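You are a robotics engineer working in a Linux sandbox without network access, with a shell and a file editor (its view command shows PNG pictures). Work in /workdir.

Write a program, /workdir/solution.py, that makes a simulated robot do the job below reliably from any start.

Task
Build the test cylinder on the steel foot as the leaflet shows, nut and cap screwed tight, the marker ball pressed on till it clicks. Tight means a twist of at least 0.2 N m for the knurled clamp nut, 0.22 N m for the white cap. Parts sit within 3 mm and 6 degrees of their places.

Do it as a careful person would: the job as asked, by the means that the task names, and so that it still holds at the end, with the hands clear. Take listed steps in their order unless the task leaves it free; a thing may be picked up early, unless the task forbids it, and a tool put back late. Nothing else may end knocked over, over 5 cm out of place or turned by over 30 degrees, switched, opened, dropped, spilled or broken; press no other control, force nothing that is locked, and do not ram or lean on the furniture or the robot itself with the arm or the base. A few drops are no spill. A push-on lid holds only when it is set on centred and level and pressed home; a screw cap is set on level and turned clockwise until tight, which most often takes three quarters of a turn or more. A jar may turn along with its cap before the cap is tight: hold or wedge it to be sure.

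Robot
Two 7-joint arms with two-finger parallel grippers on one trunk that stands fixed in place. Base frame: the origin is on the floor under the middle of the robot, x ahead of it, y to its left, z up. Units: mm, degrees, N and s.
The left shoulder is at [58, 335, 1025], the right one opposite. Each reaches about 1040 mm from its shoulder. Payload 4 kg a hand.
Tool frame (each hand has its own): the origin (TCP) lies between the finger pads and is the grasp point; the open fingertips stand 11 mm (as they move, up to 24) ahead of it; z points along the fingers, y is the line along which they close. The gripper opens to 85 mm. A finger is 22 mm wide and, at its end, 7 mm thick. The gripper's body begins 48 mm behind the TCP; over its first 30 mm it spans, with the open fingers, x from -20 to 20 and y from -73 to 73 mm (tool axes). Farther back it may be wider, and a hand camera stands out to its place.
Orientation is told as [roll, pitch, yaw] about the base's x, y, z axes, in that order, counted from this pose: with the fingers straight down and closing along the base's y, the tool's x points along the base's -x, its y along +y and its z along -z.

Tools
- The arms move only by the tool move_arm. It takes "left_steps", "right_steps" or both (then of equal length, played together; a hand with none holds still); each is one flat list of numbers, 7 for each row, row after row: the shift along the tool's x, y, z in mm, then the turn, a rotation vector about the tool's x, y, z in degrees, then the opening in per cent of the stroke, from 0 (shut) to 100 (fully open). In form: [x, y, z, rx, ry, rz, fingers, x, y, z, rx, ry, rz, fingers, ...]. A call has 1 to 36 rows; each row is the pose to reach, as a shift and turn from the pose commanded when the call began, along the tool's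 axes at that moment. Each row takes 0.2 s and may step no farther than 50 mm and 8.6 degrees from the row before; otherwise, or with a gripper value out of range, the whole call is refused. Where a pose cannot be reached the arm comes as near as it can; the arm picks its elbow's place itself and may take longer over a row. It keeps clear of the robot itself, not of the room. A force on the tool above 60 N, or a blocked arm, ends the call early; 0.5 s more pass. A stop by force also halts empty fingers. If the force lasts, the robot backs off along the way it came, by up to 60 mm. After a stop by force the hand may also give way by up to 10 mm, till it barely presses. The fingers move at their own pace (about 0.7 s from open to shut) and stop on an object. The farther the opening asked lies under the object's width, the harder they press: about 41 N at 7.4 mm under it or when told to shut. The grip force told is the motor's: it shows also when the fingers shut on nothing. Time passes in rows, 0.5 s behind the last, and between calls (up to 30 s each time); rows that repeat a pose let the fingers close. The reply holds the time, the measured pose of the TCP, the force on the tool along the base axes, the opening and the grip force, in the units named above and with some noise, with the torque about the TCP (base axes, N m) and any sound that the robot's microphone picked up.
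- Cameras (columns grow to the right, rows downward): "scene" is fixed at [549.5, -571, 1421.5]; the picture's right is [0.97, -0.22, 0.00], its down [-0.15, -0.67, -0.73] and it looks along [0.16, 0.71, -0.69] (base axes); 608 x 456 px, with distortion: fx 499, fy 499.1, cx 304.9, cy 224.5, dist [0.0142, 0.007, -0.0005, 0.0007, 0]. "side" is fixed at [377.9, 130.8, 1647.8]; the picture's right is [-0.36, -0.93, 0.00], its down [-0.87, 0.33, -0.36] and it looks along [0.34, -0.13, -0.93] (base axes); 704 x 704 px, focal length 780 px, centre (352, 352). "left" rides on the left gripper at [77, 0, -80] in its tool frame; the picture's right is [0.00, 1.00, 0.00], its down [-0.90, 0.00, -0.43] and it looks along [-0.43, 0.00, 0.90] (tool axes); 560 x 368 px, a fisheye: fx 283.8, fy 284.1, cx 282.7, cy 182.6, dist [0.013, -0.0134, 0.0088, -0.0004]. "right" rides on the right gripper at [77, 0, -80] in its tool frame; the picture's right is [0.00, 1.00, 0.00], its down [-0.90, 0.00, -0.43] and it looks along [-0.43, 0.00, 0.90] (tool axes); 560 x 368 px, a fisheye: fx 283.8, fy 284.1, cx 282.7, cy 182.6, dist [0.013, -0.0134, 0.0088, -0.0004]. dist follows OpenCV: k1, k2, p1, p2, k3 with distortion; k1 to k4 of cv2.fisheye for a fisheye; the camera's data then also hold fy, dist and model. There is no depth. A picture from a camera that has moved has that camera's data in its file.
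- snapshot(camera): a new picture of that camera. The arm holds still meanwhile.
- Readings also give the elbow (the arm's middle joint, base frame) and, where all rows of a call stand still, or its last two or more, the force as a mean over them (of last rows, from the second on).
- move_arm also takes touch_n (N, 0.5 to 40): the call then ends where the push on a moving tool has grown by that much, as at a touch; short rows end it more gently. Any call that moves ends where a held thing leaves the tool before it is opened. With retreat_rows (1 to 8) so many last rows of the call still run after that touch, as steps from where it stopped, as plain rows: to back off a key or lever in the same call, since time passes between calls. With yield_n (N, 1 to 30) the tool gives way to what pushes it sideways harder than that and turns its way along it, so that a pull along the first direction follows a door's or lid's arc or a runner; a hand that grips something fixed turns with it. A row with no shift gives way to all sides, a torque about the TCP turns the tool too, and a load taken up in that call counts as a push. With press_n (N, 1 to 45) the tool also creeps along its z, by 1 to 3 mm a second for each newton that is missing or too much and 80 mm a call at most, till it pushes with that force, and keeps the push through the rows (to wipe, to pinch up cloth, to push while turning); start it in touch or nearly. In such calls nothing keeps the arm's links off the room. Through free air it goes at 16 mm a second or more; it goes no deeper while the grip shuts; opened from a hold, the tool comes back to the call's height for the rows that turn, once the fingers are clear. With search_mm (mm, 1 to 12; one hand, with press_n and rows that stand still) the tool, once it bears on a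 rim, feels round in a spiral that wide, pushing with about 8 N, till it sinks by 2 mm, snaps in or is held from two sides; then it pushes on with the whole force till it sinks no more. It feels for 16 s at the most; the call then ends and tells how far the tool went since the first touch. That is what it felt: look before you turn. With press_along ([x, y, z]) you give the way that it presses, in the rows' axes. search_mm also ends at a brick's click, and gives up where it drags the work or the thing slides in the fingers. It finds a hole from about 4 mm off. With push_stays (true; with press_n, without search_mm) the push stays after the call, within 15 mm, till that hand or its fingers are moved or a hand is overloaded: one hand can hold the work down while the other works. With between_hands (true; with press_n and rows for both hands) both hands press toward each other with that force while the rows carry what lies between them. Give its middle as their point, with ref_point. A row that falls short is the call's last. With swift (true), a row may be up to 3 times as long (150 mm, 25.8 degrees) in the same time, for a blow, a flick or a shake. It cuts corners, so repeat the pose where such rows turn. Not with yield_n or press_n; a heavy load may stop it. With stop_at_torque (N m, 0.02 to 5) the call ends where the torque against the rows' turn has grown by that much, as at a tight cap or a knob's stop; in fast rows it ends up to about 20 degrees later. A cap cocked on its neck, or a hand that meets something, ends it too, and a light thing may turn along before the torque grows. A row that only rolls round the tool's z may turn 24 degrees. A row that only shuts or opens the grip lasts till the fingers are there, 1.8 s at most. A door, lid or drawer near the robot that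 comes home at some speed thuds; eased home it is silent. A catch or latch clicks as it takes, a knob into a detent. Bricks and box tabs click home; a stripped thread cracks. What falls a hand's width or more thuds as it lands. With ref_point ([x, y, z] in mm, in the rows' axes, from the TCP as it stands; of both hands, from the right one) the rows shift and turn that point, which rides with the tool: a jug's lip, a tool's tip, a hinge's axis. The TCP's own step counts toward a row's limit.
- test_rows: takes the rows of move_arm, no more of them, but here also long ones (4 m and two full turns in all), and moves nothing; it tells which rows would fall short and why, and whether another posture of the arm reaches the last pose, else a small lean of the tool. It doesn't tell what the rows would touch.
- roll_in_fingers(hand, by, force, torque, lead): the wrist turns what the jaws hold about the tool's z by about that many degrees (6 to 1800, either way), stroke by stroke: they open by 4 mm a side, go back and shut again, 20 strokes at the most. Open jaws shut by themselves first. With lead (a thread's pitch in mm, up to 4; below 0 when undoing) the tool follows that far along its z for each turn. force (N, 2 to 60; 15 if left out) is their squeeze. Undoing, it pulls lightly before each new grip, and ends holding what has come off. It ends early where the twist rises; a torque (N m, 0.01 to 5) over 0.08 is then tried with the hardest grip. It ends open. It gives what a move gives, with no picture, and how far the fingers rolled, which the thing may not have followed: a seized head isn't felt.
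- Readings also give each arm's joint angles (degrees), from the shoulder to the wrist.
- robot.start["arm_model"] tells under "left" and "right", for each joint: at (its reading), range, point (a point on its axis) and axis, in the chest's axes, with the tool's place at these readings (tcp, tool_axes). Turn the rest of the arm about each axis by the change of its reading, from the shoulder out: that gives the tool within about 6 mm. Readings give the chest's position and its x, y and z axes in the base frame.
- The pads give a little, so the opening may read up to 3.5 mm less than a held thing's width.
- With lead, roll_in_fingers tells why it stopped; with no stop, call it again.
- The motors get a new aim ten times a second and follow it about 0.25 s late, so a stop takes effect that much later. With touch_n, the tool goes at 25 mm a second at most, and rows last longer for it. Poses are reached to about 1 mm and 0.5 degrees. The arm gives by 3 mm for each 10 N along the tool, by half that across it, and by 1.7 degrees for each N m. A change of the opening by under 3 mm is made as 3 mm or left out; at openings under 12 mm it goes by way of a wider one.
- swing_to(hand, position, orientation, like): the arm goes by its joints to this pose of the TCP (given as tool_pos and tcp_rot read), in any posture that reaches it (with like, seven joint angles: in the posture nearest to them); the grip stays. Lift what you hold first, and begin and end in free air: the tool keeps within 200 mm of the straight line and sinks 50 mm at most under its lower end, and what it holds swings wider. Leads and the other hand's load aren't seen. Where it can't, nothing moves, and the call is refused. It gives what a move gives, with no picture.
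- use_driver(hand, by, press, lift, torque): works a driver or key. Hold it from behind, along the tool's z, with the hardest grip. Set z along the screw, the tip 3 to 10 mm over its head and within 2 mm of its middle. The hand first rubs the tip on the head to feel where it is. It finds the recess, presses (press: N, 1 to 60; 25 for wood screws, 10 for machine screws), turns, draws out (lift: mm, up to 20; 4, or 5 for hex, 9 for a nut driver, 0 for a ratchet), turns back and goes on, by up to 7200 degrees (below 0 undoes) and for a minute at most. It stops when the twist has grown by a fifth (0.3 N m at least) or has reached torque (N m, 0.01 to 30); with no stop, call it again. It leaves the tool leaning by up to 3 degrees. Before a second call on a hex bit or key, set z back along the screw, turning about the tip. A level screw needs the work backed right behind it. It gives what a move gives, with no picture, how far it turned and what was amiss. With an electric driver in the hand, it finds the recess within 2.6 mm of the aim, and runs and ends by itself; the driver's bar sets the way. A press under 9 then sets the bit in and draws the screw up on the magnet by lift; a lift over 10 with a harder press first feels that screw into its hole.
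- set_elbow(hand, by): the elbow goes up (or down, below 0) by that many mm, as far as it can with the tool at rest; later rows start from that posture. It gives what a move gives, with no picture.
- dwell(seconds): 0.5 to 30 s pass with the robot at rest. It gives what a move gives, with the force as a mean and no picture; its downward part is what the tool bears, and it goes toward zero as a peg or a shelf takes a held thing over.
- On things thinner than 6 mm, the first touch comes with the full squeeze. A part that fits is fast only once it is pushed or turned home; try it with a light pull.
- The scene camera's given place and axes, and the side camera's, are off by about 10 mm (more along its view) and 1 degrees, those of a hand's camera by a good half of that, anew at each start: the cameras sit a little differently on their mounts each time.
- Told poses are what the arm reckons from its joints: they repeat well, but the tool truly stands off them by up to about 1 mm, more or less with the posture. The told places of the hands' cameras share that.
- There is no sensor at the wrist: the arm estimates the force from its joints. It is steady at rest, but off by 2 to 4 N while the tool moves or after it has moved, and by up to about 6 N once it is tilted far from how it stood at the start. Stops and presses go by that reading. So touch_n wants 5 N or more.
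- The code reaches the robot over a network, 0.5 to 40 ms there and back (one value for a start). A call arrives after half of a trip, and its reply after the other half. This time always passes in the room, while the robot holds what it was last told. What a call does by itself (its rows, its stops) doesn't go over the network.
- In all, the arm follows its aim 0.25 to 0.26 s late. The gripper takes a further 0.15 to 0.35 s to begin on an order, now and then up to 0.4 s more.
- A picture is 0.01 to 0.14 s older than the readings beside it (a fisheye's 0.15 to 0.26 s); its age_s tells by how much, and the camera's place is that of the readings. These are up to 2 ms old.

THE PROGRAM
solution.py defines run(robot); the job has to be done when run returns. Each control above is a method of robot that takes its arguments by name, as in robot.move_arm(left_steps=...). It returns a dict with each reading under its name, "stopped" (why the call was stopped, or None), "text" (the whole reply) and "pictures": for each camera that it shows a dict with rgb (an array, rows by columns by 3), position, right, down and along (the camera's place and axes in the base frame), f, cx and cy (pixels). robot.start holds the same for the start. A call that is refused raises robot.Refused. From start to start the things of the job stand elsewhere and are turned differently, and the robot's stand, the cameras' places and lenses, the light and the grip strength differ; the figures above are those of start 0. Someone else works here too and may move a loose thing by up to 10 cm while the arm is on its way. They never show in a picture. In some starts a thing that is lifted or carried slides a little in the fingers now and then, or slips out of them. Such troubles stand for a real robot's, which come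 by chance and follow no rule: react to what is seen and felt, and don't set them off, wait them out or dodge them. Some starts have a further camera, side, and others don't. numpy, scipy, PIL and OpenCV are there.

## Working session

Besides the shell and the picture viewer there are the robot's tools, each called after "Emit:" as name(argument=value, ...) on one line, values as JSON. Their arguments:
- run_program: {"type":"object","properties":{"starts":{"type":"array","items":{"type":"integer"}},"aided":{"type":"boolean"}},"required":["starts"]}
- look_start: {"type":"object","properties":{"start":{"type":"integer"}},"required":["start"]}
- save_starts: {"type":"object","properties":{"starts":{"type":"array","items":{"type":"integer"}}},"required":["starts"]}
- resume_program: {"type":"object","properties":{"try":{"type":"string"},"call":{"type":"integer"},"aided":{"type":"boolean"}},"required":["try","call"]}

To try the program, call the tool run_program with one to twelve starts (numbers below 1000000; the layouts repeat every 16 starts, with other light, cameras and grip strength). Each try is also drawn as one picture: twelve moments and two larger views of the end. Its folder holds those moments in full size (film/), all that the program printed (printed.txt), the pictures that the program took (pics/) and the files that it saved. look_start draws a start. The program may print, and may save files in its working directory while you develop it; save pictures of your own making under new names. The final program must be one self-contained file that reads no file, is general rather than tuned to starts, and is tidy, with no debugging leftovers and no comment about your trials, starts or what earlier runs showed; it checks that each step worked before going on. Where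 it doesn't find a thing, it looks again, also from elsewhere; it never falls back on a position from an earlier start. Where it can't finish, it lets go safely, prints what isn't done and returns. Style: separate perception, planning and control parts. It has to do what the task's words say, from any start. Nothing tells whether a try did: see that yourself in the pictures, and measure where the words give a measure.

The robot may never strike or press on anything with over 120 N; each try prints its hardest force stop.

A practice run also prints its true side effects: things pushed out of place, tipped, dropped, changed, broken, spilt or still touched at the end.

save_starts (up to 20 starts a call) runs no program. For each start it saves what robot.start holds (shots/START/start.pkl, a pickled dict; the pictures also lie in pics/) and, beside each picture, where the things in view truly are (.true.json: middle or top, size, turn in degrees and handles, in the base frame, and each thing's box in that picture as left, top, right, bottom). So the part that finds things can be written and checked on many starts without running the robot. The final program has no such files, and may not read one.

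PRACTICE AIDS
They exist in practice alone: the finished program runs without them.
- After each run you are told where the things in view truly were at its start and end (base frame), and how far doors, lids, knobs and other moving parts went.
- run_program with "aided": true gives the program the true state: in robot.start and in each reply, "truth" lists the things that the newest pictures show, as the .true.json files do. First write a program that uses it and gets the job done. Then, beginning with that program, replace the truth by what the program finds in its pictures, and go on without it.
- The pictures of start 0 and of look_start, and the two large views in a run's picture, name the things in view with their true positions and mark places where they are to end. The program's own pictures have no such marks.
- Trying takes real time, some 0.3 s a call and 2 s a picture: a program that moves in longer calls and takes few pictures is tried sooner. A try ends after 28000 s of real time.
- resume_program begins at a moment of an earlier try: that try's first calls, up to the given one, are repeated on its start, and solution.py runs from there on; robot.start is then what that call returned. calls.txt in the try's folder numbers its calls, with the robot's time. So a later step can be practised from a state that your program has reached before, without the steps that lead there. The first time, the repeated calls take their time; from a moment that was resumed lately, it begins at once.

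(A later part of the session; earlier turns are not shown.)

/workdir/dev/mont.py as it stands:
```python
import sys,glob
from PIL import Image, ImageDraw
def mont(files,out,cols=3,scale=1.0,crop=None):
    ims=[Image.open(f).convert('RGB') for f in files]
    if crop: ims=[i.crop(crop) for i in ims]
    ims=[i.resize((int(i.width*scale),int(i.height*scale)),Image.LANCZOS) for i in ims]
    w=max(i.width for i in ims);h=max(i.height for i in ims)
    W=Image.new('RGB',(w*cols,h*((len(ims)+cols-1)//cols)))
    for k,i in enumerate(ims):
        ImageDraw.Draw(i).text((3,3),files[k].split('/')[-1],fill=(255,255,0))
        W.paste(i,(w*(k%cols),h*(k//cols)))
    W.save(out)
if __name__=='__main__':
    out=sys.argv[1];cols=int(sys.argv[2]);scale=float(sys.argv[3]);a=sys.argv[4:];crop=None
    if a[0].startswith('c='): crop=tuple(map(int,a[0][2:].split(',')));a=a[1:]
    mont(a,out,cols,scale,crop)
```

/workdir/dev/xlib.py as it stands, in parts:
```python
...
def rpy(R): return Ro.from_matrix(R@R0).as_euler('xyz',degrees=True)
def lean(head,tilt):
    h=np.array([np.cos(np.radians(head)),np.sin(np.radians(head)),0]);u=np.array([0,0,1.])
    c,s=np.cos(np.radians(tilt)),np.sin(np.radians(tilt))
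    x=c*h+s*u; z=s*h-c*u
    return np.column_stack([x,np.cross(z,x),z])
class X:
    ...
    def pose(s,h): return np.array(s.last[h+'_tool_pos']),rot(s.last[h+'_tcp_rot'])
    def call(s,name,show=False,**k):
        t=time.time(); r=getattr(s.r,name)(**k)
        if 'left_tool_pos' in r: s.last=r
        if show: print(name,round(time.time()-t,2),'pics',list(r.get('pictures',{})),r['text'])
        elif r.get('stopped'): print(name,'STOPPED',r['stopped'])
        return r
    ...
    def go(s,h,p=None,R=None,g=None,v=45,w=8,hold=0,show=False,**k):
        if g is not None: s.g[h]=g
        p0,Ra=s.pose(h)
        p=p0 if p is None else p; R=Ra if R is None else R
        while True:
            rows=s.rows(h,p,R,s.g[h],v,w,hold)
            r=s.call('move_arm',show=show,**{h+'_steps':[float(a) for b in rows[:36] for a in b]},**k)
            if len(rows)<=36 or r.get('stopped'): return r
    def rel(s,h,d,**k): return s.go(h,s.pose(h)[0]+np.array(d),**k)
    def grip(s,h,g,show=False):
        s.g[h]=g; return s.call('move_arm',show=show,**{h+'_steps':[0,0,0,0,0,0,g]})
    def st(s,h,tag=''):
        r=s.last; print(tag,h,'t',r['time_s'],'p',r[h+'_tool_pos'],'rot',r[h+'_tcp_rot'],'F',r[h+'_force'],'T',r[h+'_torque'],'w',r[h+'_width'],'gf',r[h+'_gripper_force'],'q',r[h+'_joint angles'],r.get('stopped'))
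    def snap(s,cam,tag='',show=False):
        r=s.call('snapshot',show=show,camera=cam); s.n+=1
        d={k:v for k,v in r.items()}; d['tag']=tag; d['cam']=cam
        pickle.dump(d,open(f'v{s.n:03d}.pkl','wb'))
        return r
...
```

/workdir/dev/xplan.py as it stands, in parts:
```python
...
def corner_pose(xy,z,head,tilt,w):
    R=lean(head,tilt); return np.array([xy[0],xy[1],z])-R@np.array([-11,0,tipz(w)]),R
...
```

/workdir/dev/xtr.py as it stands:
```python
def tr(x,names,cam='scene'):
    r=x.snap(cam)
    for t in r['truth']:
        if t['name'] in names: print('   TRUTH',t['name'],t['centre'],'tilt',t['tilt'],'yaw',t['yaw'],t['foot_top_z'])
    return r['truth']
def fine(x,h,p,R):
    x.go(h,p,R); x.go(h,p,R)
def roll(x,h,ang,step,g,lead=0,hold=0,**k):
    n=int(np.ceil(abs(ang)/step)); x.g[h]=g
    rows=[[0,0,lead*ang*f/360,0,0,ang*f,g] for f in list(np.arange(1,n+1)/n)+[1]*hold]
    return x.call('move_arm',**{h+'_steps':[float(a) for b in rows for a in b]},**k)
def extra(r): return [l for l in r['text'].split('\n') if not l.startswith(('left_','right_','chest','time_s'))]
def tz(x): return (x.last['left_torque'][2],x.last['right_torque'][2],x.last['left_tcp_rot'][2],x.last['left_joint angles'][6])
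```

View /tmp/a.png

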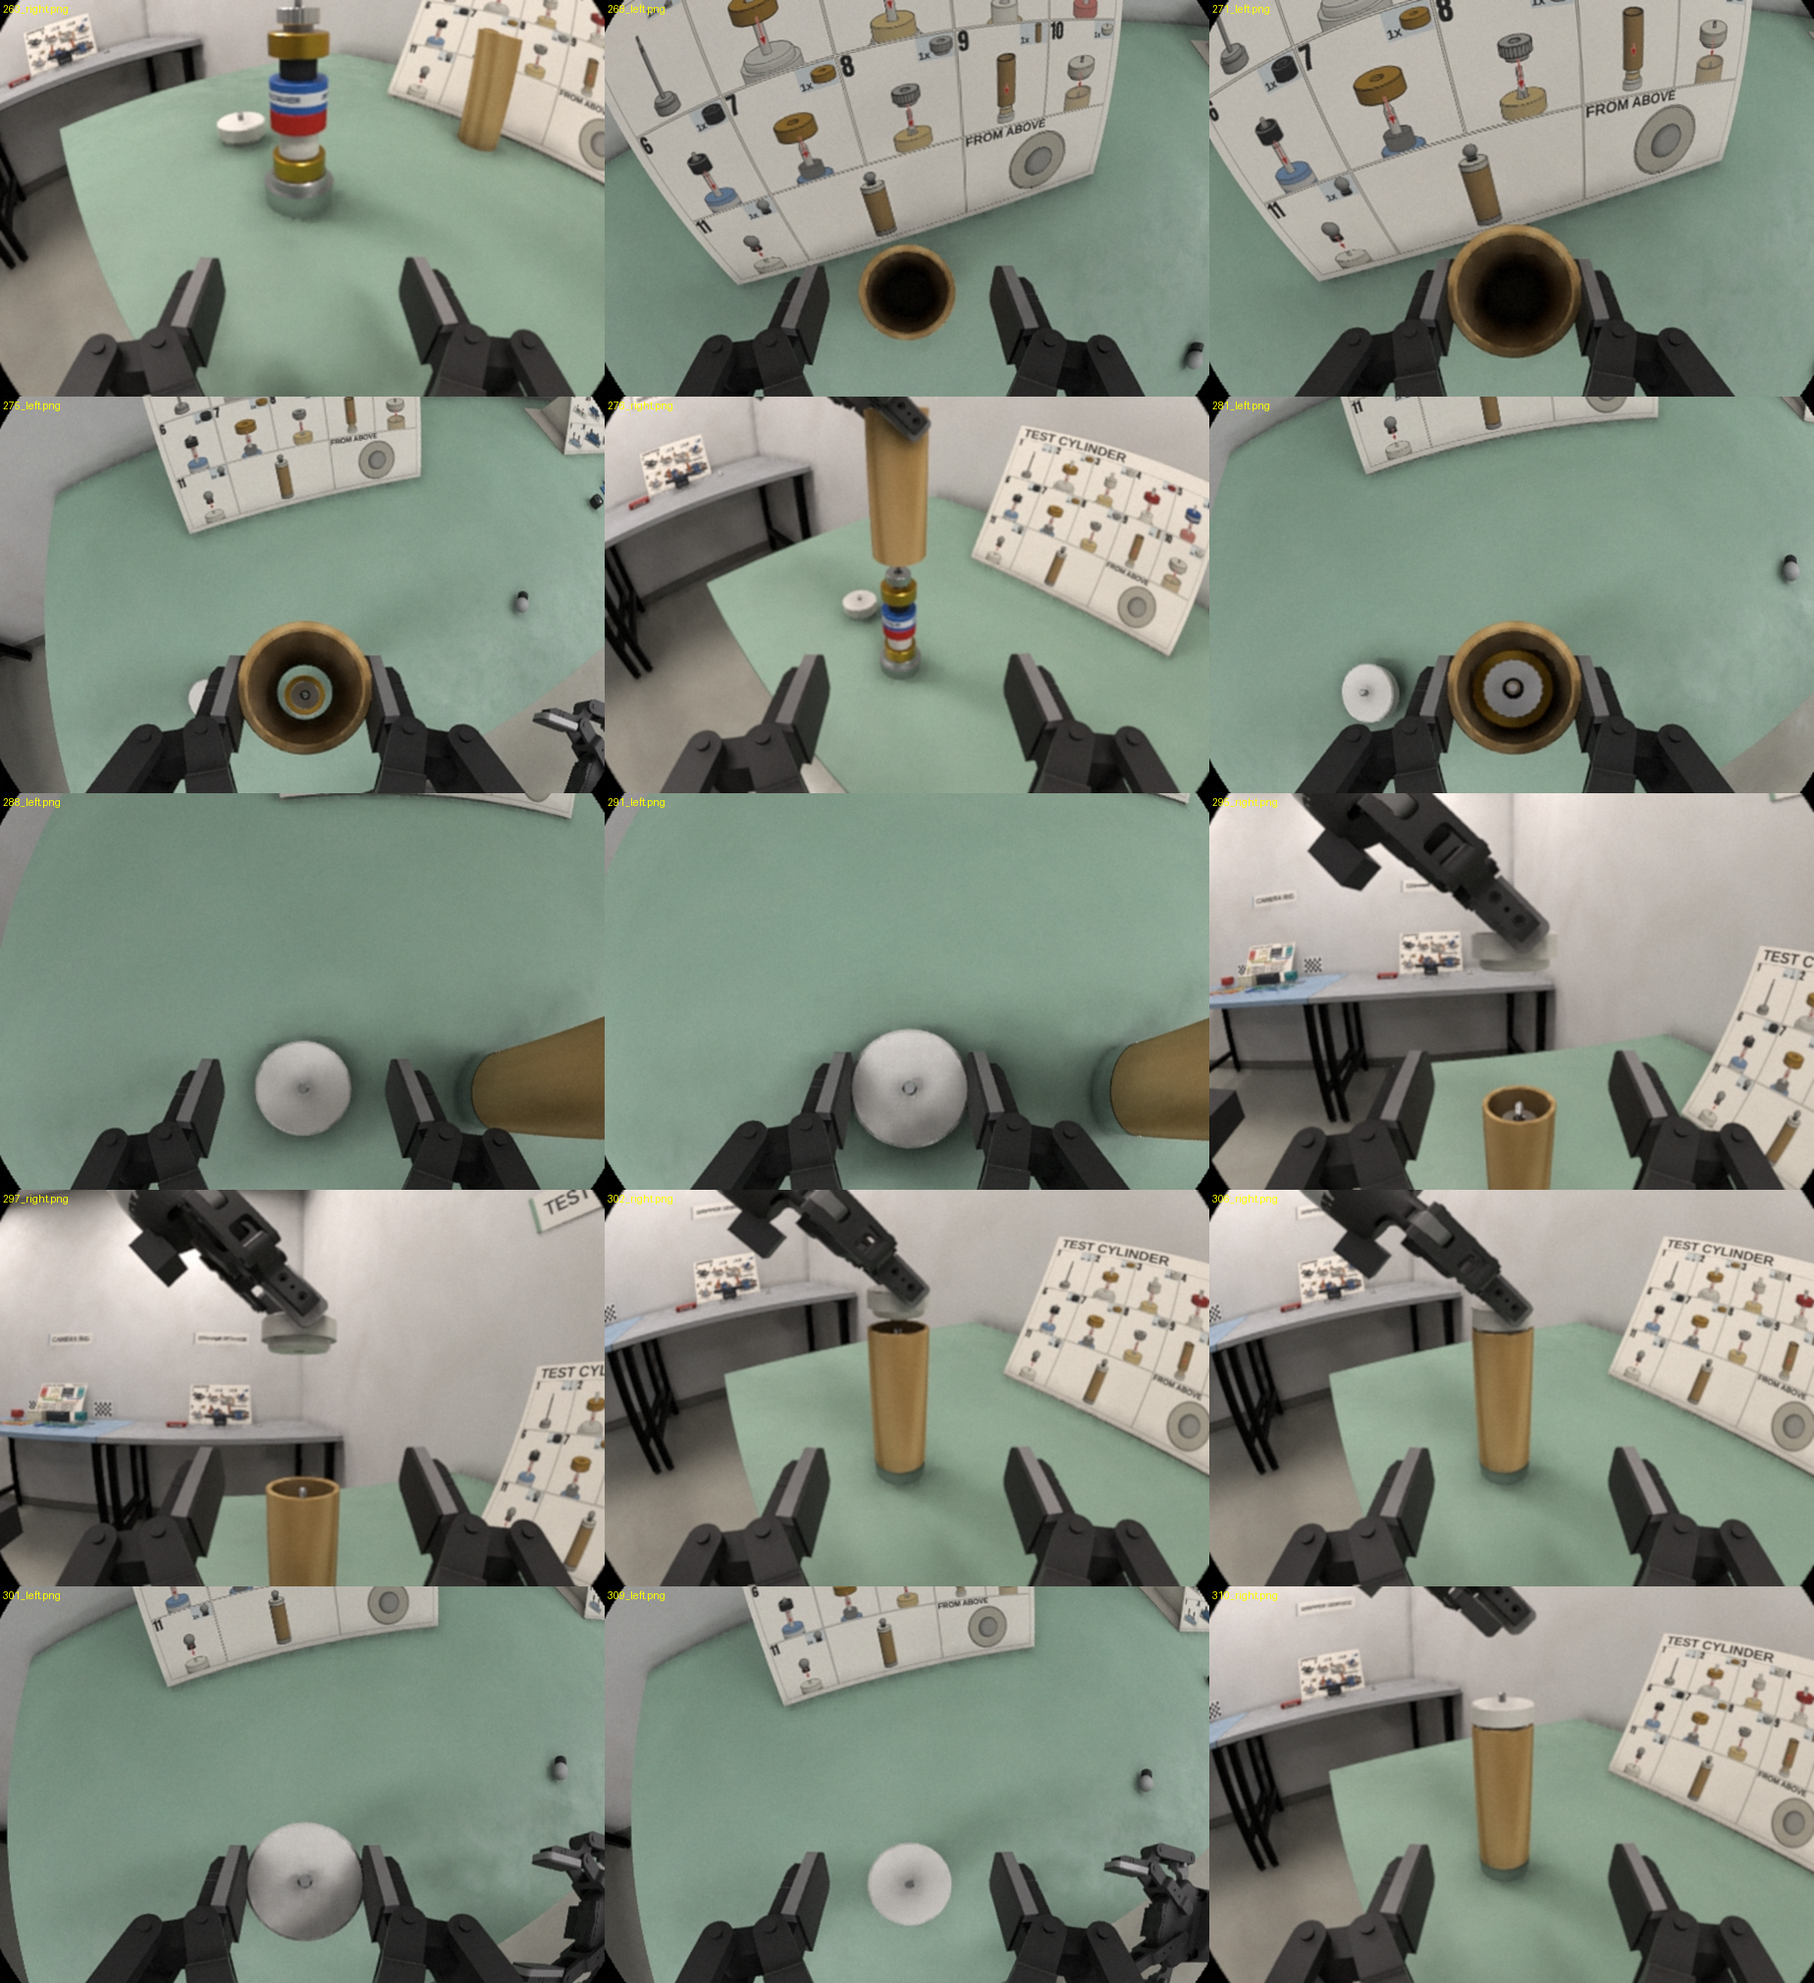

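```bash
cd /workdir/dev; tail -1 ../runs/006_start0/calls.txt; cat > e6.py <<'E'
def run(robot):
    x=X(robot); t0=time.time(); F=[649,150]
    x.go('left',[649,150,1040],lean(-18,0),g=80); x.st('left')
    h='right'; x.go(h,[520,-100,1020],lean(39,60))
    r=x.call('swing_to',hand=h,position=[520,-100,1020],orientation=[float(a) for a in rpy(lean(39,60))],like=[10,40,-35,110,0,-40,35]); x.st(h,'swung'); print(extra(r))
    p,R=corner_pose(F,743,39,62,52)
    back=np.array([-np.cos(np.radians(39)),-np.sin(np.radians(39)),0])
    x.go(h,p+back*70+[0,0,100],R,g=80); x.go(h,p+back*70+[0,0,10],R); x.go(h,p+[0,0,3],R,v=15); x.st(h); x.snap(h)
    x.go(h,p,R,v=5,touch_n=8); x.st(h); x.grip(h,0); x.st(h,'hold'); x.snap(h)
    T=tr(x,['steel foot']); F=[t for t in T if t['name']=='steel foot'][0]['centre']
    h='left'; roll(x,h,-100,24,80); x.st(h); R=x.pose(h)[1]
    x.go(h,[F[0],F[1],950],R); x.snap(h)
    x.go(h,[F[0],F[1],899+20.6],R,v=5,touch_n=8); x.st(h)
    done=False
    for i in range(7):
        x.grip(h,58); x.st(h,'shut')
        r=roll(x,h,240,24,58,0.8); print('turned',tz(x),extra(r),time.time()-t0); x.st(h)
        tr(x,['steel foot','white cap','wooden sleeve'])
        a=x.last['left_torque'][2]; x.grip(h,72); b=x.last['left_torque'][2]; print('twist',a-b)
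        roll(x,h,-240,24,72); x.st(h,'back')
        if a-b>0.15: break
    x.grip(h,0); print('shut',tz(x))
    for i in range(5):
        r=roll(x,h,15,5,0); print('turn',tz(x),extra(r)); tr(x,['steel foot','white cap'])
    x.grip(h,72); print('open',tz(x))
    x.rel(h,[0,0,100]); x.go(h,[500,400,1050],lean(-20,30))
    h='right'; x.grip(h,85); p,R=x.pose(h); x.go(h,p+back*70+[0,0,10],R); x.go(h,p+back*90+[0,0,200],R); x.st(h)
    T=tr(x,['steel foot','white cap']); F=[t for t in T if t['name']=='white cap'][0]['centre']
    B=np.array([651.6,-227.3,752.5])
    x.go(h,[620,-220,950],lean(60,0),g=50); x.go(h,[B[0],B[1],800],lean(133,0)); x.st(h); x.snap(h,'ball')
    x.go(h,[B[0],B[1],742+23.8],lean(133,0),v=8,touch_n=8); x.grip(h,0); x.st(h,'shut'); x.snap(h)
    p,R=x.pose(h); off=R.T@(B-p)
    x.go(h,[B[0],B[1],950]); x.go(h,[600,-100,1000],lean(60,40)); R=lean(39,82); q=np.array([F[0],F[1],920+22.5+5])-R@off
    x.go(h,q+back*40+[0,0,10],R); x.st(h); x.snap(h); x.go(h,q+[0,0,5],R,v=15); x.go(h,q,R,v=5); x.st(h,'over'); x.snap(h)
    x.go('left',[655,260,880],lean(-95,90)); x.st('left'); x.snap('left'); tr(x,['marker ball','white cap'])
    print(time.time()-t0)
    for f in (6,10,15,20):
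        r=x.rel(h,[0,0,-18],v=2,touch_n=f); x.st(h,'press'); print(x.pose(h)[0]+x.pose(h)[1]@off,extra(r)); x.snap('left'); tr(x,['marker ball','white cap'])
        if 'click' in r['text']: break
    x.snap(h); x.grip(h,60); p,R=x.pose(h); x.go(h,p+back*60+[0,0,20]); x.snap(h); x.snap('left'); tr(x,['marker ball','white cap','steel foot'])
E
cat xlib.py xplan.py xtr.py e6.py > ../solution.py
```

```text
270 381.8 s snapshot
```

Emit:
resume_program(try="006_start0", call=270, aided=true)

```text
start 0: the program ran to its end; ended at 532 s after 102 calls; force stops 0; side effects: none; picture: runs/007_start0/film.png
truly, at the start (base frame, mm): steel foot middle [648.0, 148.0, 817.0], turned 130.0 degrees; brass weight middle [729.0, 7.0, 747.0], turned -65.0 degrees; white spacer middle [660.0, 62.0, 750.0], turned 167.0 degrees; red damper middle [757.0, 97.0, 747.0], turned -140.0 degrees; blue logger middle [631.0, -37.0, 750.0], turned -18.0 degrees; black spacer middle [595.0, 46.0, 747.0], turned -153.0 degrees; brass weight middle [743.0, -109.0, 747.0], turned -175.0 degrees; wooden sleeve middle [885.0, 80.0, 808.0], turned -164.0 degrees; knurled clamp nut middle [670.0, -102.0, 747.0], turned -149.0 degrees; white cap middle [681.0, 273.0, 755.0], turned 77.0 degrees; marker ball middle [655.0, -231.0, 752.0], turned -47.0 degrees
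truly, at the end (base frame, mm): steel foot middle [647.0, 149.0, 817.0], turned 113.0 degrees; wooden sleeve middle [647.0, 149.0, 826.0], turned 177.0 degrees; white cap middle [647.0, 149.0, 902.0], turned -110.0 degrees; marker ball middle [647.0, 149.0, 927.0], turned -148.0 degrees; leaflet middle [1035.0, 39.0, 873.0], turned -91.0 degrees
e on the tool changed by as much as was asked; the commanded pose now lies on the row's line, as far along as the tool got
press right t 524.4 p [637.7, 141.4, 935.7] rot [0.8, 82.1, -140.4] F [2.0, -0.5, 2.9] T [-0.09, 0.09, -0.36] w 24.8 gf 40.9 q [7.2, 69.4, -52.2, 106.6, -1.1, -64.5, 48.7] stopped in row 9 (right hand): the force on the tool changed by as much as was asked; the commanded pose now lies on the row's line, as far along as the tool got
[647.66 149.33 933.56] ["right joints allow a turn about the tool's z of: [310.0, -300.0]", 'stops so far: 1', "stopped in row 9 (right hand): the force on the tool changed by as much as was asked; the commanded pose now lies on the row's line, as far along as the tool got"]
   TRUTH white cap [647.0, 150.0, 902.0] tilt 0 yaw -110.0 [887.0, 917.0]
   TRUTH marker ball [647.0, 150.0, 928.0] tilt 1 yaw -148.0 [910.0, 945.0]
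move_arm STOPPED stopped in row 8 (right hand): the force on the tool changed by as much as was asked; the commanded pose now lies on the row's line, as far along as the tool got
press right t 526.7 p [637.5, 141.5, 934.3] rot [2.8, 82.5, -138.2] F [4.9, -0.7, 1.4] T [-0.27, 0.23, -0.07] w 24.8 gf 41.2 q [7.4, 69.5, -51.6, 106.6, -0.3, -64.7, 48.2] stopped in row 8 (right hand): the force on the tool changed by as much as was asked; the commanded pose now lies on the row's line, as far along as the tool got
[647.44 149.47 932.25] ["right joints allow a turn about the tool's z of: [310.0, -300.0]", 'heard: snap', 'stops so far: 1', "stopped in row 8 (right hand): the force on the tool changed by as much as was asked; the commanded pose now lies on the row's line, as far along as the tool got"]
   TRUTH white cap [647.0, 150.0, 902.0] tilt 0 yaw -110.0 [887.0, 917.0]
   TRUTH marker ball [647.0, 150.0, 927.0] tilt 0 yaw -148.0 [909.0, 944.0]
press right t 529.1 p [637.9, 141.7, 933.9] rot [1.9, 83.6, -139.2] F [2.4, -2.8, 19.6] T [-0.04, -0.01, -0.29] w 24.8 gf 40.8 q [7.6, 70.3, -51.2, 106.4, 1.1, -66.2, 47.5] None
[647.88 149.67 932.09] ["right joints allow a turn about the tool's z of: [300.0, -300.0]", 'stops so far: 1']
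   TRUTH white cap [647.0, 150.0, 902.0] tilt 0 yaw -110.0 [887.0, 917.0]
   TRUTH marker ball [647.0, 150.0, 927.0] tilt 0 yaw -148.0 [909.0, 944.0]
   TRUTH steel foot [647.0, 149.0, 817.0] tilt 0 yaw 113.0 [740.0, 893.0]
   TRUTH white cap [647.0, 149.0, 902.0] tilt 0 yaw -110.0 [887.0, 917.0]
   TRUTH marker ball [647.0, 149.0, 927.0] tilt 0 yaw -148.0 [909.0, 944.0]
```

```bash
cd /workdir; cut -c1-230 runs/007_start0/printed.txt | grep -vE "^(left_|right_|chest)"; ls runs/007_start0/pics | grep png | tr '\n' ' '
```

```text
 left t 384.0 p [648.9, 150.2, 1039.9] rot [-0.1, 0.0, 162.0] F [-0.4, -0.3, -0.6] T [-0.11, -0.06, 0.21] w 68.4 gf 0.0 q [13.6, 46.7, -10.5, 37.5, 7.7, 96.3, -2.0] None
swung right t 394.1 p [520.3, -100.2, 1020.2] rot [0.5, 60.0, -140.8] F [2.3, -0.1, 0.2] T [-0.03, 0.36, -0.12] w 72.4 gf 0.0 q [-26.8, 18.2, -49.1, 133.6, 20.5, -23.6, 2.3] None
['stops so far: 1']
 right t 398.6 p [638.7, 141.7, 764.7] rot [0.0, 61.9, -141.3] F [2.3, -0.9, 1.4] T [-0.08, 0.3, 0.04] w 68.4 gf 0.1 q [25.3, 67.0, -21.7, 97.8, -7.7, -45.5, 25.1] None
 right t 399.4 p [639.9, 141.2, 762.7] rot [-0.1, 61.9, -140.9] F [2.1, 0.5, 2.7] T [-0.27, 0.44, -0.13] w 68.4 gf 0.0 q [24.9, 67.3, -21.8, 97.6, -6.6, -45.3, 24.9] None
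hold right t 401.2 p [639.7, 141.3, 762.8] rot [-0.2, 61.9, -141.0] F [1.7, 0.7, 2.9] T [-0.28, 0.44, -0.14] w 52.0 gf 40.7 q [24.8, 67.3, -21.9, 97.6, -6.6, -45.3, 24.9] None
   TRUTH steel foot [649.0, 150.0, 817.0] tilt 0 yaw 132.0 [740.0, 893.0]
 left t 403.5 p [649.2, 149.3, 1040.0] rot [0.0, -0.1, -97.7] F [-0.9, 0.8, 0.9] T [-0.3, -0.25, 0.21] w 68.4 gf 0.1 q [24.8, 46.7, 25.5, 38.4, -18.6, 97.4, -91.5] None
 left t 406.6 p [648.9, 150.3, 919.6] rot [-0.1, -0.1, -97.9] F [-0.5, 0.7, 1.8] T [-0.47, -0.14, 0.34] w 68.4 gf 0.1 q [27.1, 48.8, 24.4, 57.3, -18.7, 77.4, -88.2] None
shut left t 407.9 p [648.8, 149.7, 919.9] rot [-0.2, 0.2, -97.5] F [-3.0, 1.5, 1.6] T [-0.27, 0.04, 0.41] w 51.2 gf 17.3 q [27.4, 48.9, 24.7, 56.9, -18.5, 77.8, -88.9] None
turned (0.25, -0.1, 22.2, 113.4) ["left joints allow a turn about the tool's z of: [60.0, -320.0]", 'stops so far: 1'] 75.56083536148071
 left t 412.2 p [648.6, 149.8, 919.2] rot [0.2, -0.3, 22.2] F [1.2, 1.3, -0.4] T [-0.21, 0.33, 0.25] w 51.2 gf 17.9 q [-5.0, 61.7, -66.8, 55.6, 54.4, 89.0, 113.4] None
   TRUTH steel foot [649.0, 150.0, 817.0] tilt 0 yaw 132.0 [740.0, 893.0]
   TRUTH wooden sleeve [649.0, 150.0, 826.0] tilt 0 yaw -164.0 [758.0, 894.0]
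   TRUTH white cap [649.0, 150.0, 905.0] tilt 0 yaw -171.0 [890.0, 920.0]
twist 0.03
back left t 417.4 p [648.6, 149.8, 918.6] rot [0.3, 0.1, -97.4] F [1.3, 1.4, -1.6] T [-0.41, 0.25, 0.25] w 61.2 gf 0.0 q [39.5, 55.8, 58.5, 58.8, -44.9, 85.3, -75.2] None
shut left t 418.6 p [648.6, 149.8, 918.9] rot [0.0, 0.1, -97.7] F [0.4, 0.5, -0.9] T [-0.19, 0.2, 0.12] w 51.6 gf 18.2 q [39.3, 55.8, 58.3, 58.3, -44.8, 85.6, -75.1] None
turned (0.12, -0.16, 22.3, 116.1) ["left joints allow a turn about the tool's z of: [60.0, -320.0]", 'stops so far: 1'] 120.08227133750916
 left t 422.7 p [649.3, 150.3, 918.3] rot [0.1, 0.0, 22.3] F [-3.3, 1.0, -0.1] T [-0.3, -0.01, 0.12] w 51.6 gf 17.9 q [-3.6, 59.3, -59.4, 55.2, 48.0, 86.2, 116.1] None
   TRUTH steel foot [649.0, 150.0, 817.0] tilt 0 yaw 132.0 [740.0, 893.0]
   TRUTH wooden sleeve [649.0, 150.0, 826.0] tilt 0 yaw -164.0 [758.0, 894.0]
   TRUTH white cap [650.0, 150.0, 904.0] tilt 0 yaw -51.0 [889.0, 919.0]
twist -0.13
back left t 427.9 p [649.0, 150.2, 918.5] rot [0.3, 0.2, -97.6] F [0.2, -1.1, -0.6] T [-0.11, 0.03, 0.07] w 61.6 gf 0.1 q [40.5, 57.1, 62.4, 58.8, -48.1, 86.8, -73.5] None
shut left t 428.8 p [648.9, 150.0, 918.7] rot [-0.1, 0.2, -97.7] F [-2.2, 0.2, -0.2] T [0.06, 0.05, 0.26] w 52.0 gf 17.8 q [40.1, 57.3, 62.2, 58.0, -47.9, 87.4, -73.8] None
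turned (0.18, -0.26, 22.3, 116.6) ["left joints allow a turn about the tool's z of: [60.0, -320.0]", 'stops so far: 1'] 170.8722562789917
 left t 432.8 p [649.0, 150.2, 918.0] rot [0.1, -0.1, 22.3] F [-1.9, 1.0, -0.8] T [-0.31, 0.13, 0.18] w 52.0 gf 18.2 q [-3.3, 58.6, -57.6, 55.6, 46.5, 85.3, 116.6] None
   TRUTH steel foot [649.0, 150.0, 817.0] tilt 0 yaw 132.0 [740.0, 893.0]
   TRUTH wooden sleeve [649.0, 150.0, 826.0] tilt 0 yaw -164.0 [758.0, 894.0]
   TRUTH white cap [650.0, 150.0, 904.0] tilt 0 yaw 69.0 [889.0, 919.0]
twist -0.06
back left t 438.1 p [649.4, 149.1, 918.2] rot [0.3, 0.2, -97.5] F [0.8, 0.6, -0.6] T [-0.34, 0.08, 0.24] w 62.0 gf 0.1 q [40.1, 56.7, 60.9, 58.6, -46.9, 86.2, -74.3] None
shut left t 439.5 p [648.7, 149.6, 918.5] rot [0.2, 0.1, -97.6] F [-0.1, 0.0, -0.4] T [-0.42, 0.19, 0.12] w 51.2 gf 17.5 q [40.0, 56.6, 60.7, 58.7, -46.8, 86.3, -74.2] None
turned (0.38, -0.2, 22.5, 115.1) ["left joints allow a turn about the tool's z of: [60.0, -320.0]", 'stops so far: 1'] 221.87968349456787
 left t 443.5 p [649.0, 150.2, 917.9] rot [0.1, -0.3, 22.5] F [-1.1, 1.0, -0.8] T [-0.13, 0.02, 0.38] w 51.2 gf 17.4 q [-4.0, 59.7, -61.1, 55.8, 49.6, 86.4, 115.1] None
   TRUTH steel foot [649.0, 150.0, 817.0] tilt 0 yaw 132.0 [740.0, 893.0]
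   TRUTH wooden sleeve [649.0, 150.0, 826.0] tilt 0 yaw -164.0 [758.0, 894.0]
   TRUTH white cap [649.0, 150.0, 903.0] tilt 0 yaw -170.0 [888.0, 918.0]
twist 0.06
back left t 448.7 p [648.9, 150.0, 917.4] rot [0.1, 0.2, -97.5] F [-0.2, 0.5, 0.0] T [-0.29, 0.01, 0.18] w 61.2 gf 0.1 q [39.6, 56.2, 59.2, 58.6, -45.5, 85.6, -74.8] None
shut left t 450.2 p [648.5, 149.9, 917.4] rot [0.1, 0.3, -97.6] F [-1.1, 0.5, -0.3] T [-0.32, -0.06, 0.16] w 51.6 gf 18.2 q [39.6, 56.1, 59.1, 58.6, -45.4, 85.6, -74.8] None
turned (0.12, -0.11, 22.2, 116.3) ["left joints allow a turn about the tool's z of: [60.0, -320.0]", 'stops so far: 1'] 274.1685400009155
 left t 454.3 p [649.4, 150.4, 916.9] rot [0.0, 0.0, 22.2] F [-2.6, 0.4, 0.2] T [-0.15, -0.03, 0.12] w 51.6 gf 17.2 q [-3.7, 59.2, -59.2, 55.6, 47.8, 85.8, 116.3] None
   TRUTH steel foot [649.0, 150.0, 817.0] tilt 0 yaw 132.0 [740.0, 893.0]
   TRUTH wooden sleeve [649.0, 150.0, 826.0] tilt 0 yaw -164.0 [758.0, 894.0]
   TRUTH white cap [650.0, 150.0, 903.0] tilt 0 yaw -50.0 [887.0, 918.0]
twist -0.2
back left t 459.4 p [648.6, 149.7, 916.1] rot [0.2, 0.2, -97.3] F [0.5, 0.5, -1.5] T [-0.21, 0.14, 0.18] w 61.6 gf 0.0 q [41.0, 58.0, 64.5, 59.0, -49.9, 87.5, -73.0] None
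shut left t 460.6 p [648.9, 149.9, 917.4] rot [0.0, 0.2, -97.8] F [-1.8, 0.7, -0.4] T [-0.12, 0.21, 0.14] w 52.0 gf 17.3 q [40.8, 57.9, 64.2, 58.5, -49.6, 87.8, -72.8] None
turned (0.41, -0.36, 22.6, 115.8) ["left joints allow a turn about the tool's z of: [60.0, -320.0]", 'stops so far: 1'] 326.76197934150696
 left t 464.7 p [649.2, 150.5, 916.7] rot [0.1, -0.2, 22.6] F [-1.4, 0.1, -0.8] T [-0.21, -0.14, 0.41] w 52.0 gf 17.8 q [-3.7, 59.1, -59.0, 55.9, 47.7, 85.5, 115.8] None
   TRUTH steel foot [649.0, 150.0, 817.0] tilt 0 yaw 132.0 [740.0, 893.0]
   TRUTH wooden sleeve [649.0, 150.0, 826.0] tilt 0 yaw -164.0 [758.0, 894.0]
   TRUTH white cap [649.0, 150.0, 902.0] tilt 0 yaw 70.0 [887.0, 917.0]
twist 0.009999999999999953
back left t 469.8 p [649.5, 150.1, 916.6] rot [0.3, 0.1, -97.4] F [-0.7, -0.4, -0.9] T [-0.11, -0.03, 0.16] w 62.0 gf 0.1 q [41.0, 58.0, 64.7, 58.9, -50.1, 87.6, -72.8] None
shut left t 471.1 p [648.9, 150.1, 916.4] rot [0.2, 0.1, -97.6] F [-2.1, -0.2, -0.3] T [-0.09, -0.06, 0.23] w 51.2 gf 17.6 q [40.9, 58.0, 64.5, 58.9, -49.9, 87.6, -72.7] None
turned (0.94, -0.9, 23.5, 115.0) ["left joints allow a turn about the tool's z of: [60.0, -320.0]", 'stops so far: 1'] 381.28663325309753
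 left t 475.2 p [649.5, 150.4, 916.3] rot [0.1, -0.1, 23.5] F [0.0, -0.2, -0.7] T [-0.14, 0.06, 0.94] w 51.2 gf 16.7 q [-3.6, 59.0, -58.5, 55.7, 47.3, 85.4, 115.0] None
   TRUTH steel foot [649.0, 150.0, 817.0] tilt 0 yaw 131.0 [740.0, 893.0]
   TRUTH wooden sleeve [649.0, 150.0, 826.0] tilt 0 yaw -166.0 [758.0, 894.0]
   TRUTH white cap [649.0, 150.0, 902.0] tilt 0 yaw -54.0 [887.0, 917.0]
twist 0.6799999999999999
back left t 480.3 p [649.1, 149.9, 915.7] rot [0.2, 0.2, -97.5] F [-1.4, 0.7, -1.5] T [-0.34, -0.27, 0.16] w 61.2 gf 0.0 q [41.1, 58.1, 64.7, 58.9, -50.1, 87.6, -72.7] None
shut (0.01, 0.08, -97.6, -72.8)
turn (1.49, -1.44, -110.5, -60.9) ["left joints allow a turn about the tool's z of: [270.0, -120.0]", 'stops so far: 1']
   TRUTH steel foot [649.0, 150.0, 817.0] tilt 0 yaw 129.0 [740.0, 893.0]
   TRUTH white cap [650.0, 150.0, 902.0] tilt 0 yaw -66.0 [887.0, 917.0]
turn (1.59, -1.52, -125.5, -46.3) ["left joints allow a turn about the tool's z of: [250.0, -140.0]", 'stops so far: 1']
   TRUTH steel foot [649.0, 149.0, 817.0] tilt 0 yaw 129.0 [740.0, 893.0]
   TRUTH white cap [649.0, 149.0, 902.0] tilt 0 yaw -69.0 [887.0, 917.0]
turn (1.5, -1.54, -140.1, -32.7) ["left joints allow a turn about the tool's z of: [240.0, -150.0]", 'stops so far: 1']
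   TRUTH steel foot [649.0, 149.0, 817.0] tilt 0 yaw 128.0 [740.0, 893.0]
   TRUTH white cap [649.0, 149.0, 902.0] tilt 0 yaw -82.0 [887.0, 917.0]
turn (1.69, -1.55, -155.0, -19.3) ["left joints allow a turn about the tool's z of: [220.0, -170.0]", 'stops so far: 1']
   TRUTH steel foot [649.0, 149.0, 817.0] tilt 0 yaw 127.0 [740.0, 893.0]
   TRUTH white cap [649.0, 149.0, 902.0] tilt 0 yaw -96.0 [887.0, 917.0]
turn (1.18, -0.99, -170.7, -4.2) ["left joints allow a turn about the tool's z of: [210.0, -180.0]", 'stops so far: 1']
   TRUTH steel foot [647.0, 149.0, 817.0] tilt 0 yaw 112.0 [740.0, 893.0]
   TRUTH white cap [648.0, 149.0, 902.0] tilt 0 yaw -112.0 [887.0, 917.0]
open (0.22, 0.04, -172.7, -2.5)
 right t 496.9 p [568.5, 83.8, 962.9] rot [0.4, 61.8, -140.5] F [2.3, 0.3, 1.2] T [-0.14, 0.27, 0.02] w 72.0 gf 0.1 q [20.6, 35.4, -25.8, 116.8, -17.2, -33.8, 26.2] None
   TRUTH steel foot [647.0, 149.0, 817.0] tilt 0 yaw 114.0 [740.0, 893.0]
   TRUTH white cap [647.0, 149.0, 902.0] tilt 0 yaw -110.0 [887.0, 917.0]
 right t 503.5 p [651.1, -228.7, 801.5] rot [-0.3, -0.2, -46.8] F [1.2, 0.2, -0.7] T [0.05, 0.23, -0.01] w 43.2 gf 0.1 q [-1.8, 55.6, -24.6, 68.9, 23.7, 60.5, 108.2] None
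shut right t 507.3 p [651.3, -227.1, 765.4] rot [0.1, 0.1, -46.8] F [0.2, 1.5, -0.1] T [-0.18, 0.07, -0.04] w 24.8 gf 40.4 q [-1.8, 58.5, -24.0, 70.1, 24.5, 56.3, 107.6] None
 right t 514.2 p [606.9, 115.0, 958.5] rot [1.0, 82.2, -139.9] F [3.5, 0.9, 0.9] T [-0.11, 0.2, -0.16] w 24.8 gf 40.8 q [4.3, 65.9, -54.3, 114.9, -2.5, -68.4, 49.1] None
over right t 516.4 p [636.6, 141.7, 949.6] rot [-1.6, 81.8, -142.4] F [2.0, 1.5, 3.4] T [-0.34, 0.44, -0.33] w 24.8 gf 40.4 q [6.3, 67.9, -53.8, 106.9, -2.7, -62.7, 49.6] None
 left t 519.6 p [655.3, 259.1, 880.7] rot [-81.8, 90.0, 3.0] F [-2.0, 3.4, -1.0] T [-0.61, 0.05, 0.37] w 60.8 gf 0.2 q [-21.5, 83.6, -1.7, 44.1, -71.8, 109.8, 130.6] None
   TRUTH white cap [647.0, 149.0, 902.0] tilt 0 yaw -110.0 [887.0, 917.0]
   TRUTH marker ball [646.0, 150.0, 942.0] tilt 1 yaw -148.0 [924.0, 960.0]
519.0314095020294
move_arm STOPPED stopped in row 9 (right hand): the force on the tool changed by as much as was asked; the commanded pose now lies on the row's line, as far along as the tool got
press right t 522.0 p [637.2, 141.4, 941.1] rot [-0.3, 82.1, -141.3] F [3.6, -1.7, 2.6] T [-0.13, 0.24, -0.02] w 24.8 gf 40.5 q [6.8, 69.0, -52.9, 106.7, -1.6, -63.9, 49.2] stopped in row 9 (right hand): the force on the tool chan
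[647.13 149.36 938.96] ["right joints allow a turn about the tool's z of: [310.0, -300.0]", 'stops so far: 1', "stopped in row 9 (right hand): the force on the tool changed by as much as was asked; the commanded pose now lies on t
   TRUTH white cap [647.0, 149.0, 902.0] tilt 0 yaw -110.0 [887.0, 917.0]
   TRUTH marker ball [646.0, 150.0, 933.0] tilt 1 yaw -148.0 [915.0, 951.0]
move_arm STOPPED stopped in row 9 (right hand): the force on the tool changed by as much as was asked; the commanded pose now lies on the row's line, as far along as the tool got
press right t 524.4 p [637.7, 141.4, 935.7] rot [0.8, 82.1, -140.4] F [2.0, -0.5, 2.9] T [-0.09, 0.09, -0.36] w 24.8 gf 40.9 q [7.2, 69.4, -52.2, 106.6, -1.1, -64.5, 48.7] stopped in row 9 (right hand): the force on the tool chang
[647.66 149.33 933.56] ["right joints allow a turn about the tool's z of: [310.0, -300.0]", 'stops so far: 1', "stopped in row 9 (right hand): the force on the tool changed by as much as was asked; the commanded pose now lies on t
   TRUTH white cap [647.0, 150.0, 902.0] tilt 0 yaw -110.0 [887.0, 917.0]
   TRUTH marker ball [647.0, 150.0, 928.0] tilt 1 yaw -148.0 [910.0, 945.0]
move_arm STOPPED stopped in row 8 (right hand): the force on the tool changed by as much as was asked; the commanded pose now lies on the row's line, as far along as the tool got
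press right t 526.7 p [637.5, 141.5, 934.3] rot [2.8, 82.5, -138.2] F [4.9, -0.7, 1.4] T [-0.27, 0.23, -0.07] w 24.8 gf 41.2 q [7.4, 69.5, -51.6, 106.6, -0.3, -64.7, 48.2] stopped in row 8 (right hand): the force on the tool chang
[647.44 149.47 932.25] ["right joints allow a turn about the tool's z of: [310.0, -300.0]", 'heard: snap', 'stops so far: 1', "stopped in row 8 (right hand): the force on the tool changed by as much as was asked; the commanded pos
   TRUTH white cap [647.0, 150.0, 902.0] tilt 0 yaw -110.0 [887.0, 917.0]
   TRUTH marker ball [647.0, 150.0, 927.0] tilt 0 yaw -148.0 [909.0, 944.0]
press right t 529.1 p [637.9, 141.7, 933.9] rot [1.9, 83.6, -139.2] F [2.4, -2.8, 19.6] T [-0.04, -0.01, -0.29] w 24.8 gf 40.8 q [7.6, 70.3, -51.2, 106.4, 1.1, -66.2, 47.5] None
[647.88 149.67 932.09] ["right joints allow a turn about the tool's z of: [300.0, -300.0]", 'stops so far: 1']
   TRUTH white cap [647.0, 150.0, 902.0] tilt 0 yaw -110.0 [887.0, 917.0]
   TRUTH marker ball [647.0, 150.0, 927.0] tilt 0 yaw -148.0 [909.0, 944.0]
   TRUTH steel foot [647.0, 149.0, 817.0] tilt 0 yaw 113.0 [740.0, 893.0]
   TRUTH white cap [647.0, 149.0, 902.0] tilt 0 yaw -110.0 [887.0, 917.0]
   TRUTH marker ball [647.0, 149.0, 927.0] tilt 0 yaw -148.0 [909.0, 944.0]
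313_scene.png 320_right.png 323_right.png 324_scene.png 327_left.png 331_scene.png 336_scene.png 341_scene.png 346_scene.png 351_scene.png 356_scene.png 361_scene.png 366_scene.png 368_scene.png 370_scene.png 372_scene.png 374_scene.png 381_scene.png 384_right.png 387_right.png 391_right.png 394_right.png 396_left.png 397_scene.png 399_left.png 400_scene.png 402_left.png 403_scene.png 405_left.png 406_scene.png 408_left.png 409_scene.png 410_right.png 413_right.png 414_left.png 415_scene.png 
```

```bash
cd /workdir/runs/007_start0/pics; python3 /workdir/dev/mont.py /tmp/a.png 3 1.1 323_right.png 327_left.png 384_right.png 387_right.png 391_right.png 394_right.png 396_left.png 399_left.png 405_left.png 410_right.png 413_right.png 414_left.png; grep -n heard ../printed.txt | cut -c1-200
```

```text
106:[647.44 149.47 932.25] ["right joints allow a turn about the tool's z of: [310.0, -300.0]", 'heard: snap', 'stops so far: 1', "stopped in row 8 (right hand): the force on the tool changed by as mu
```

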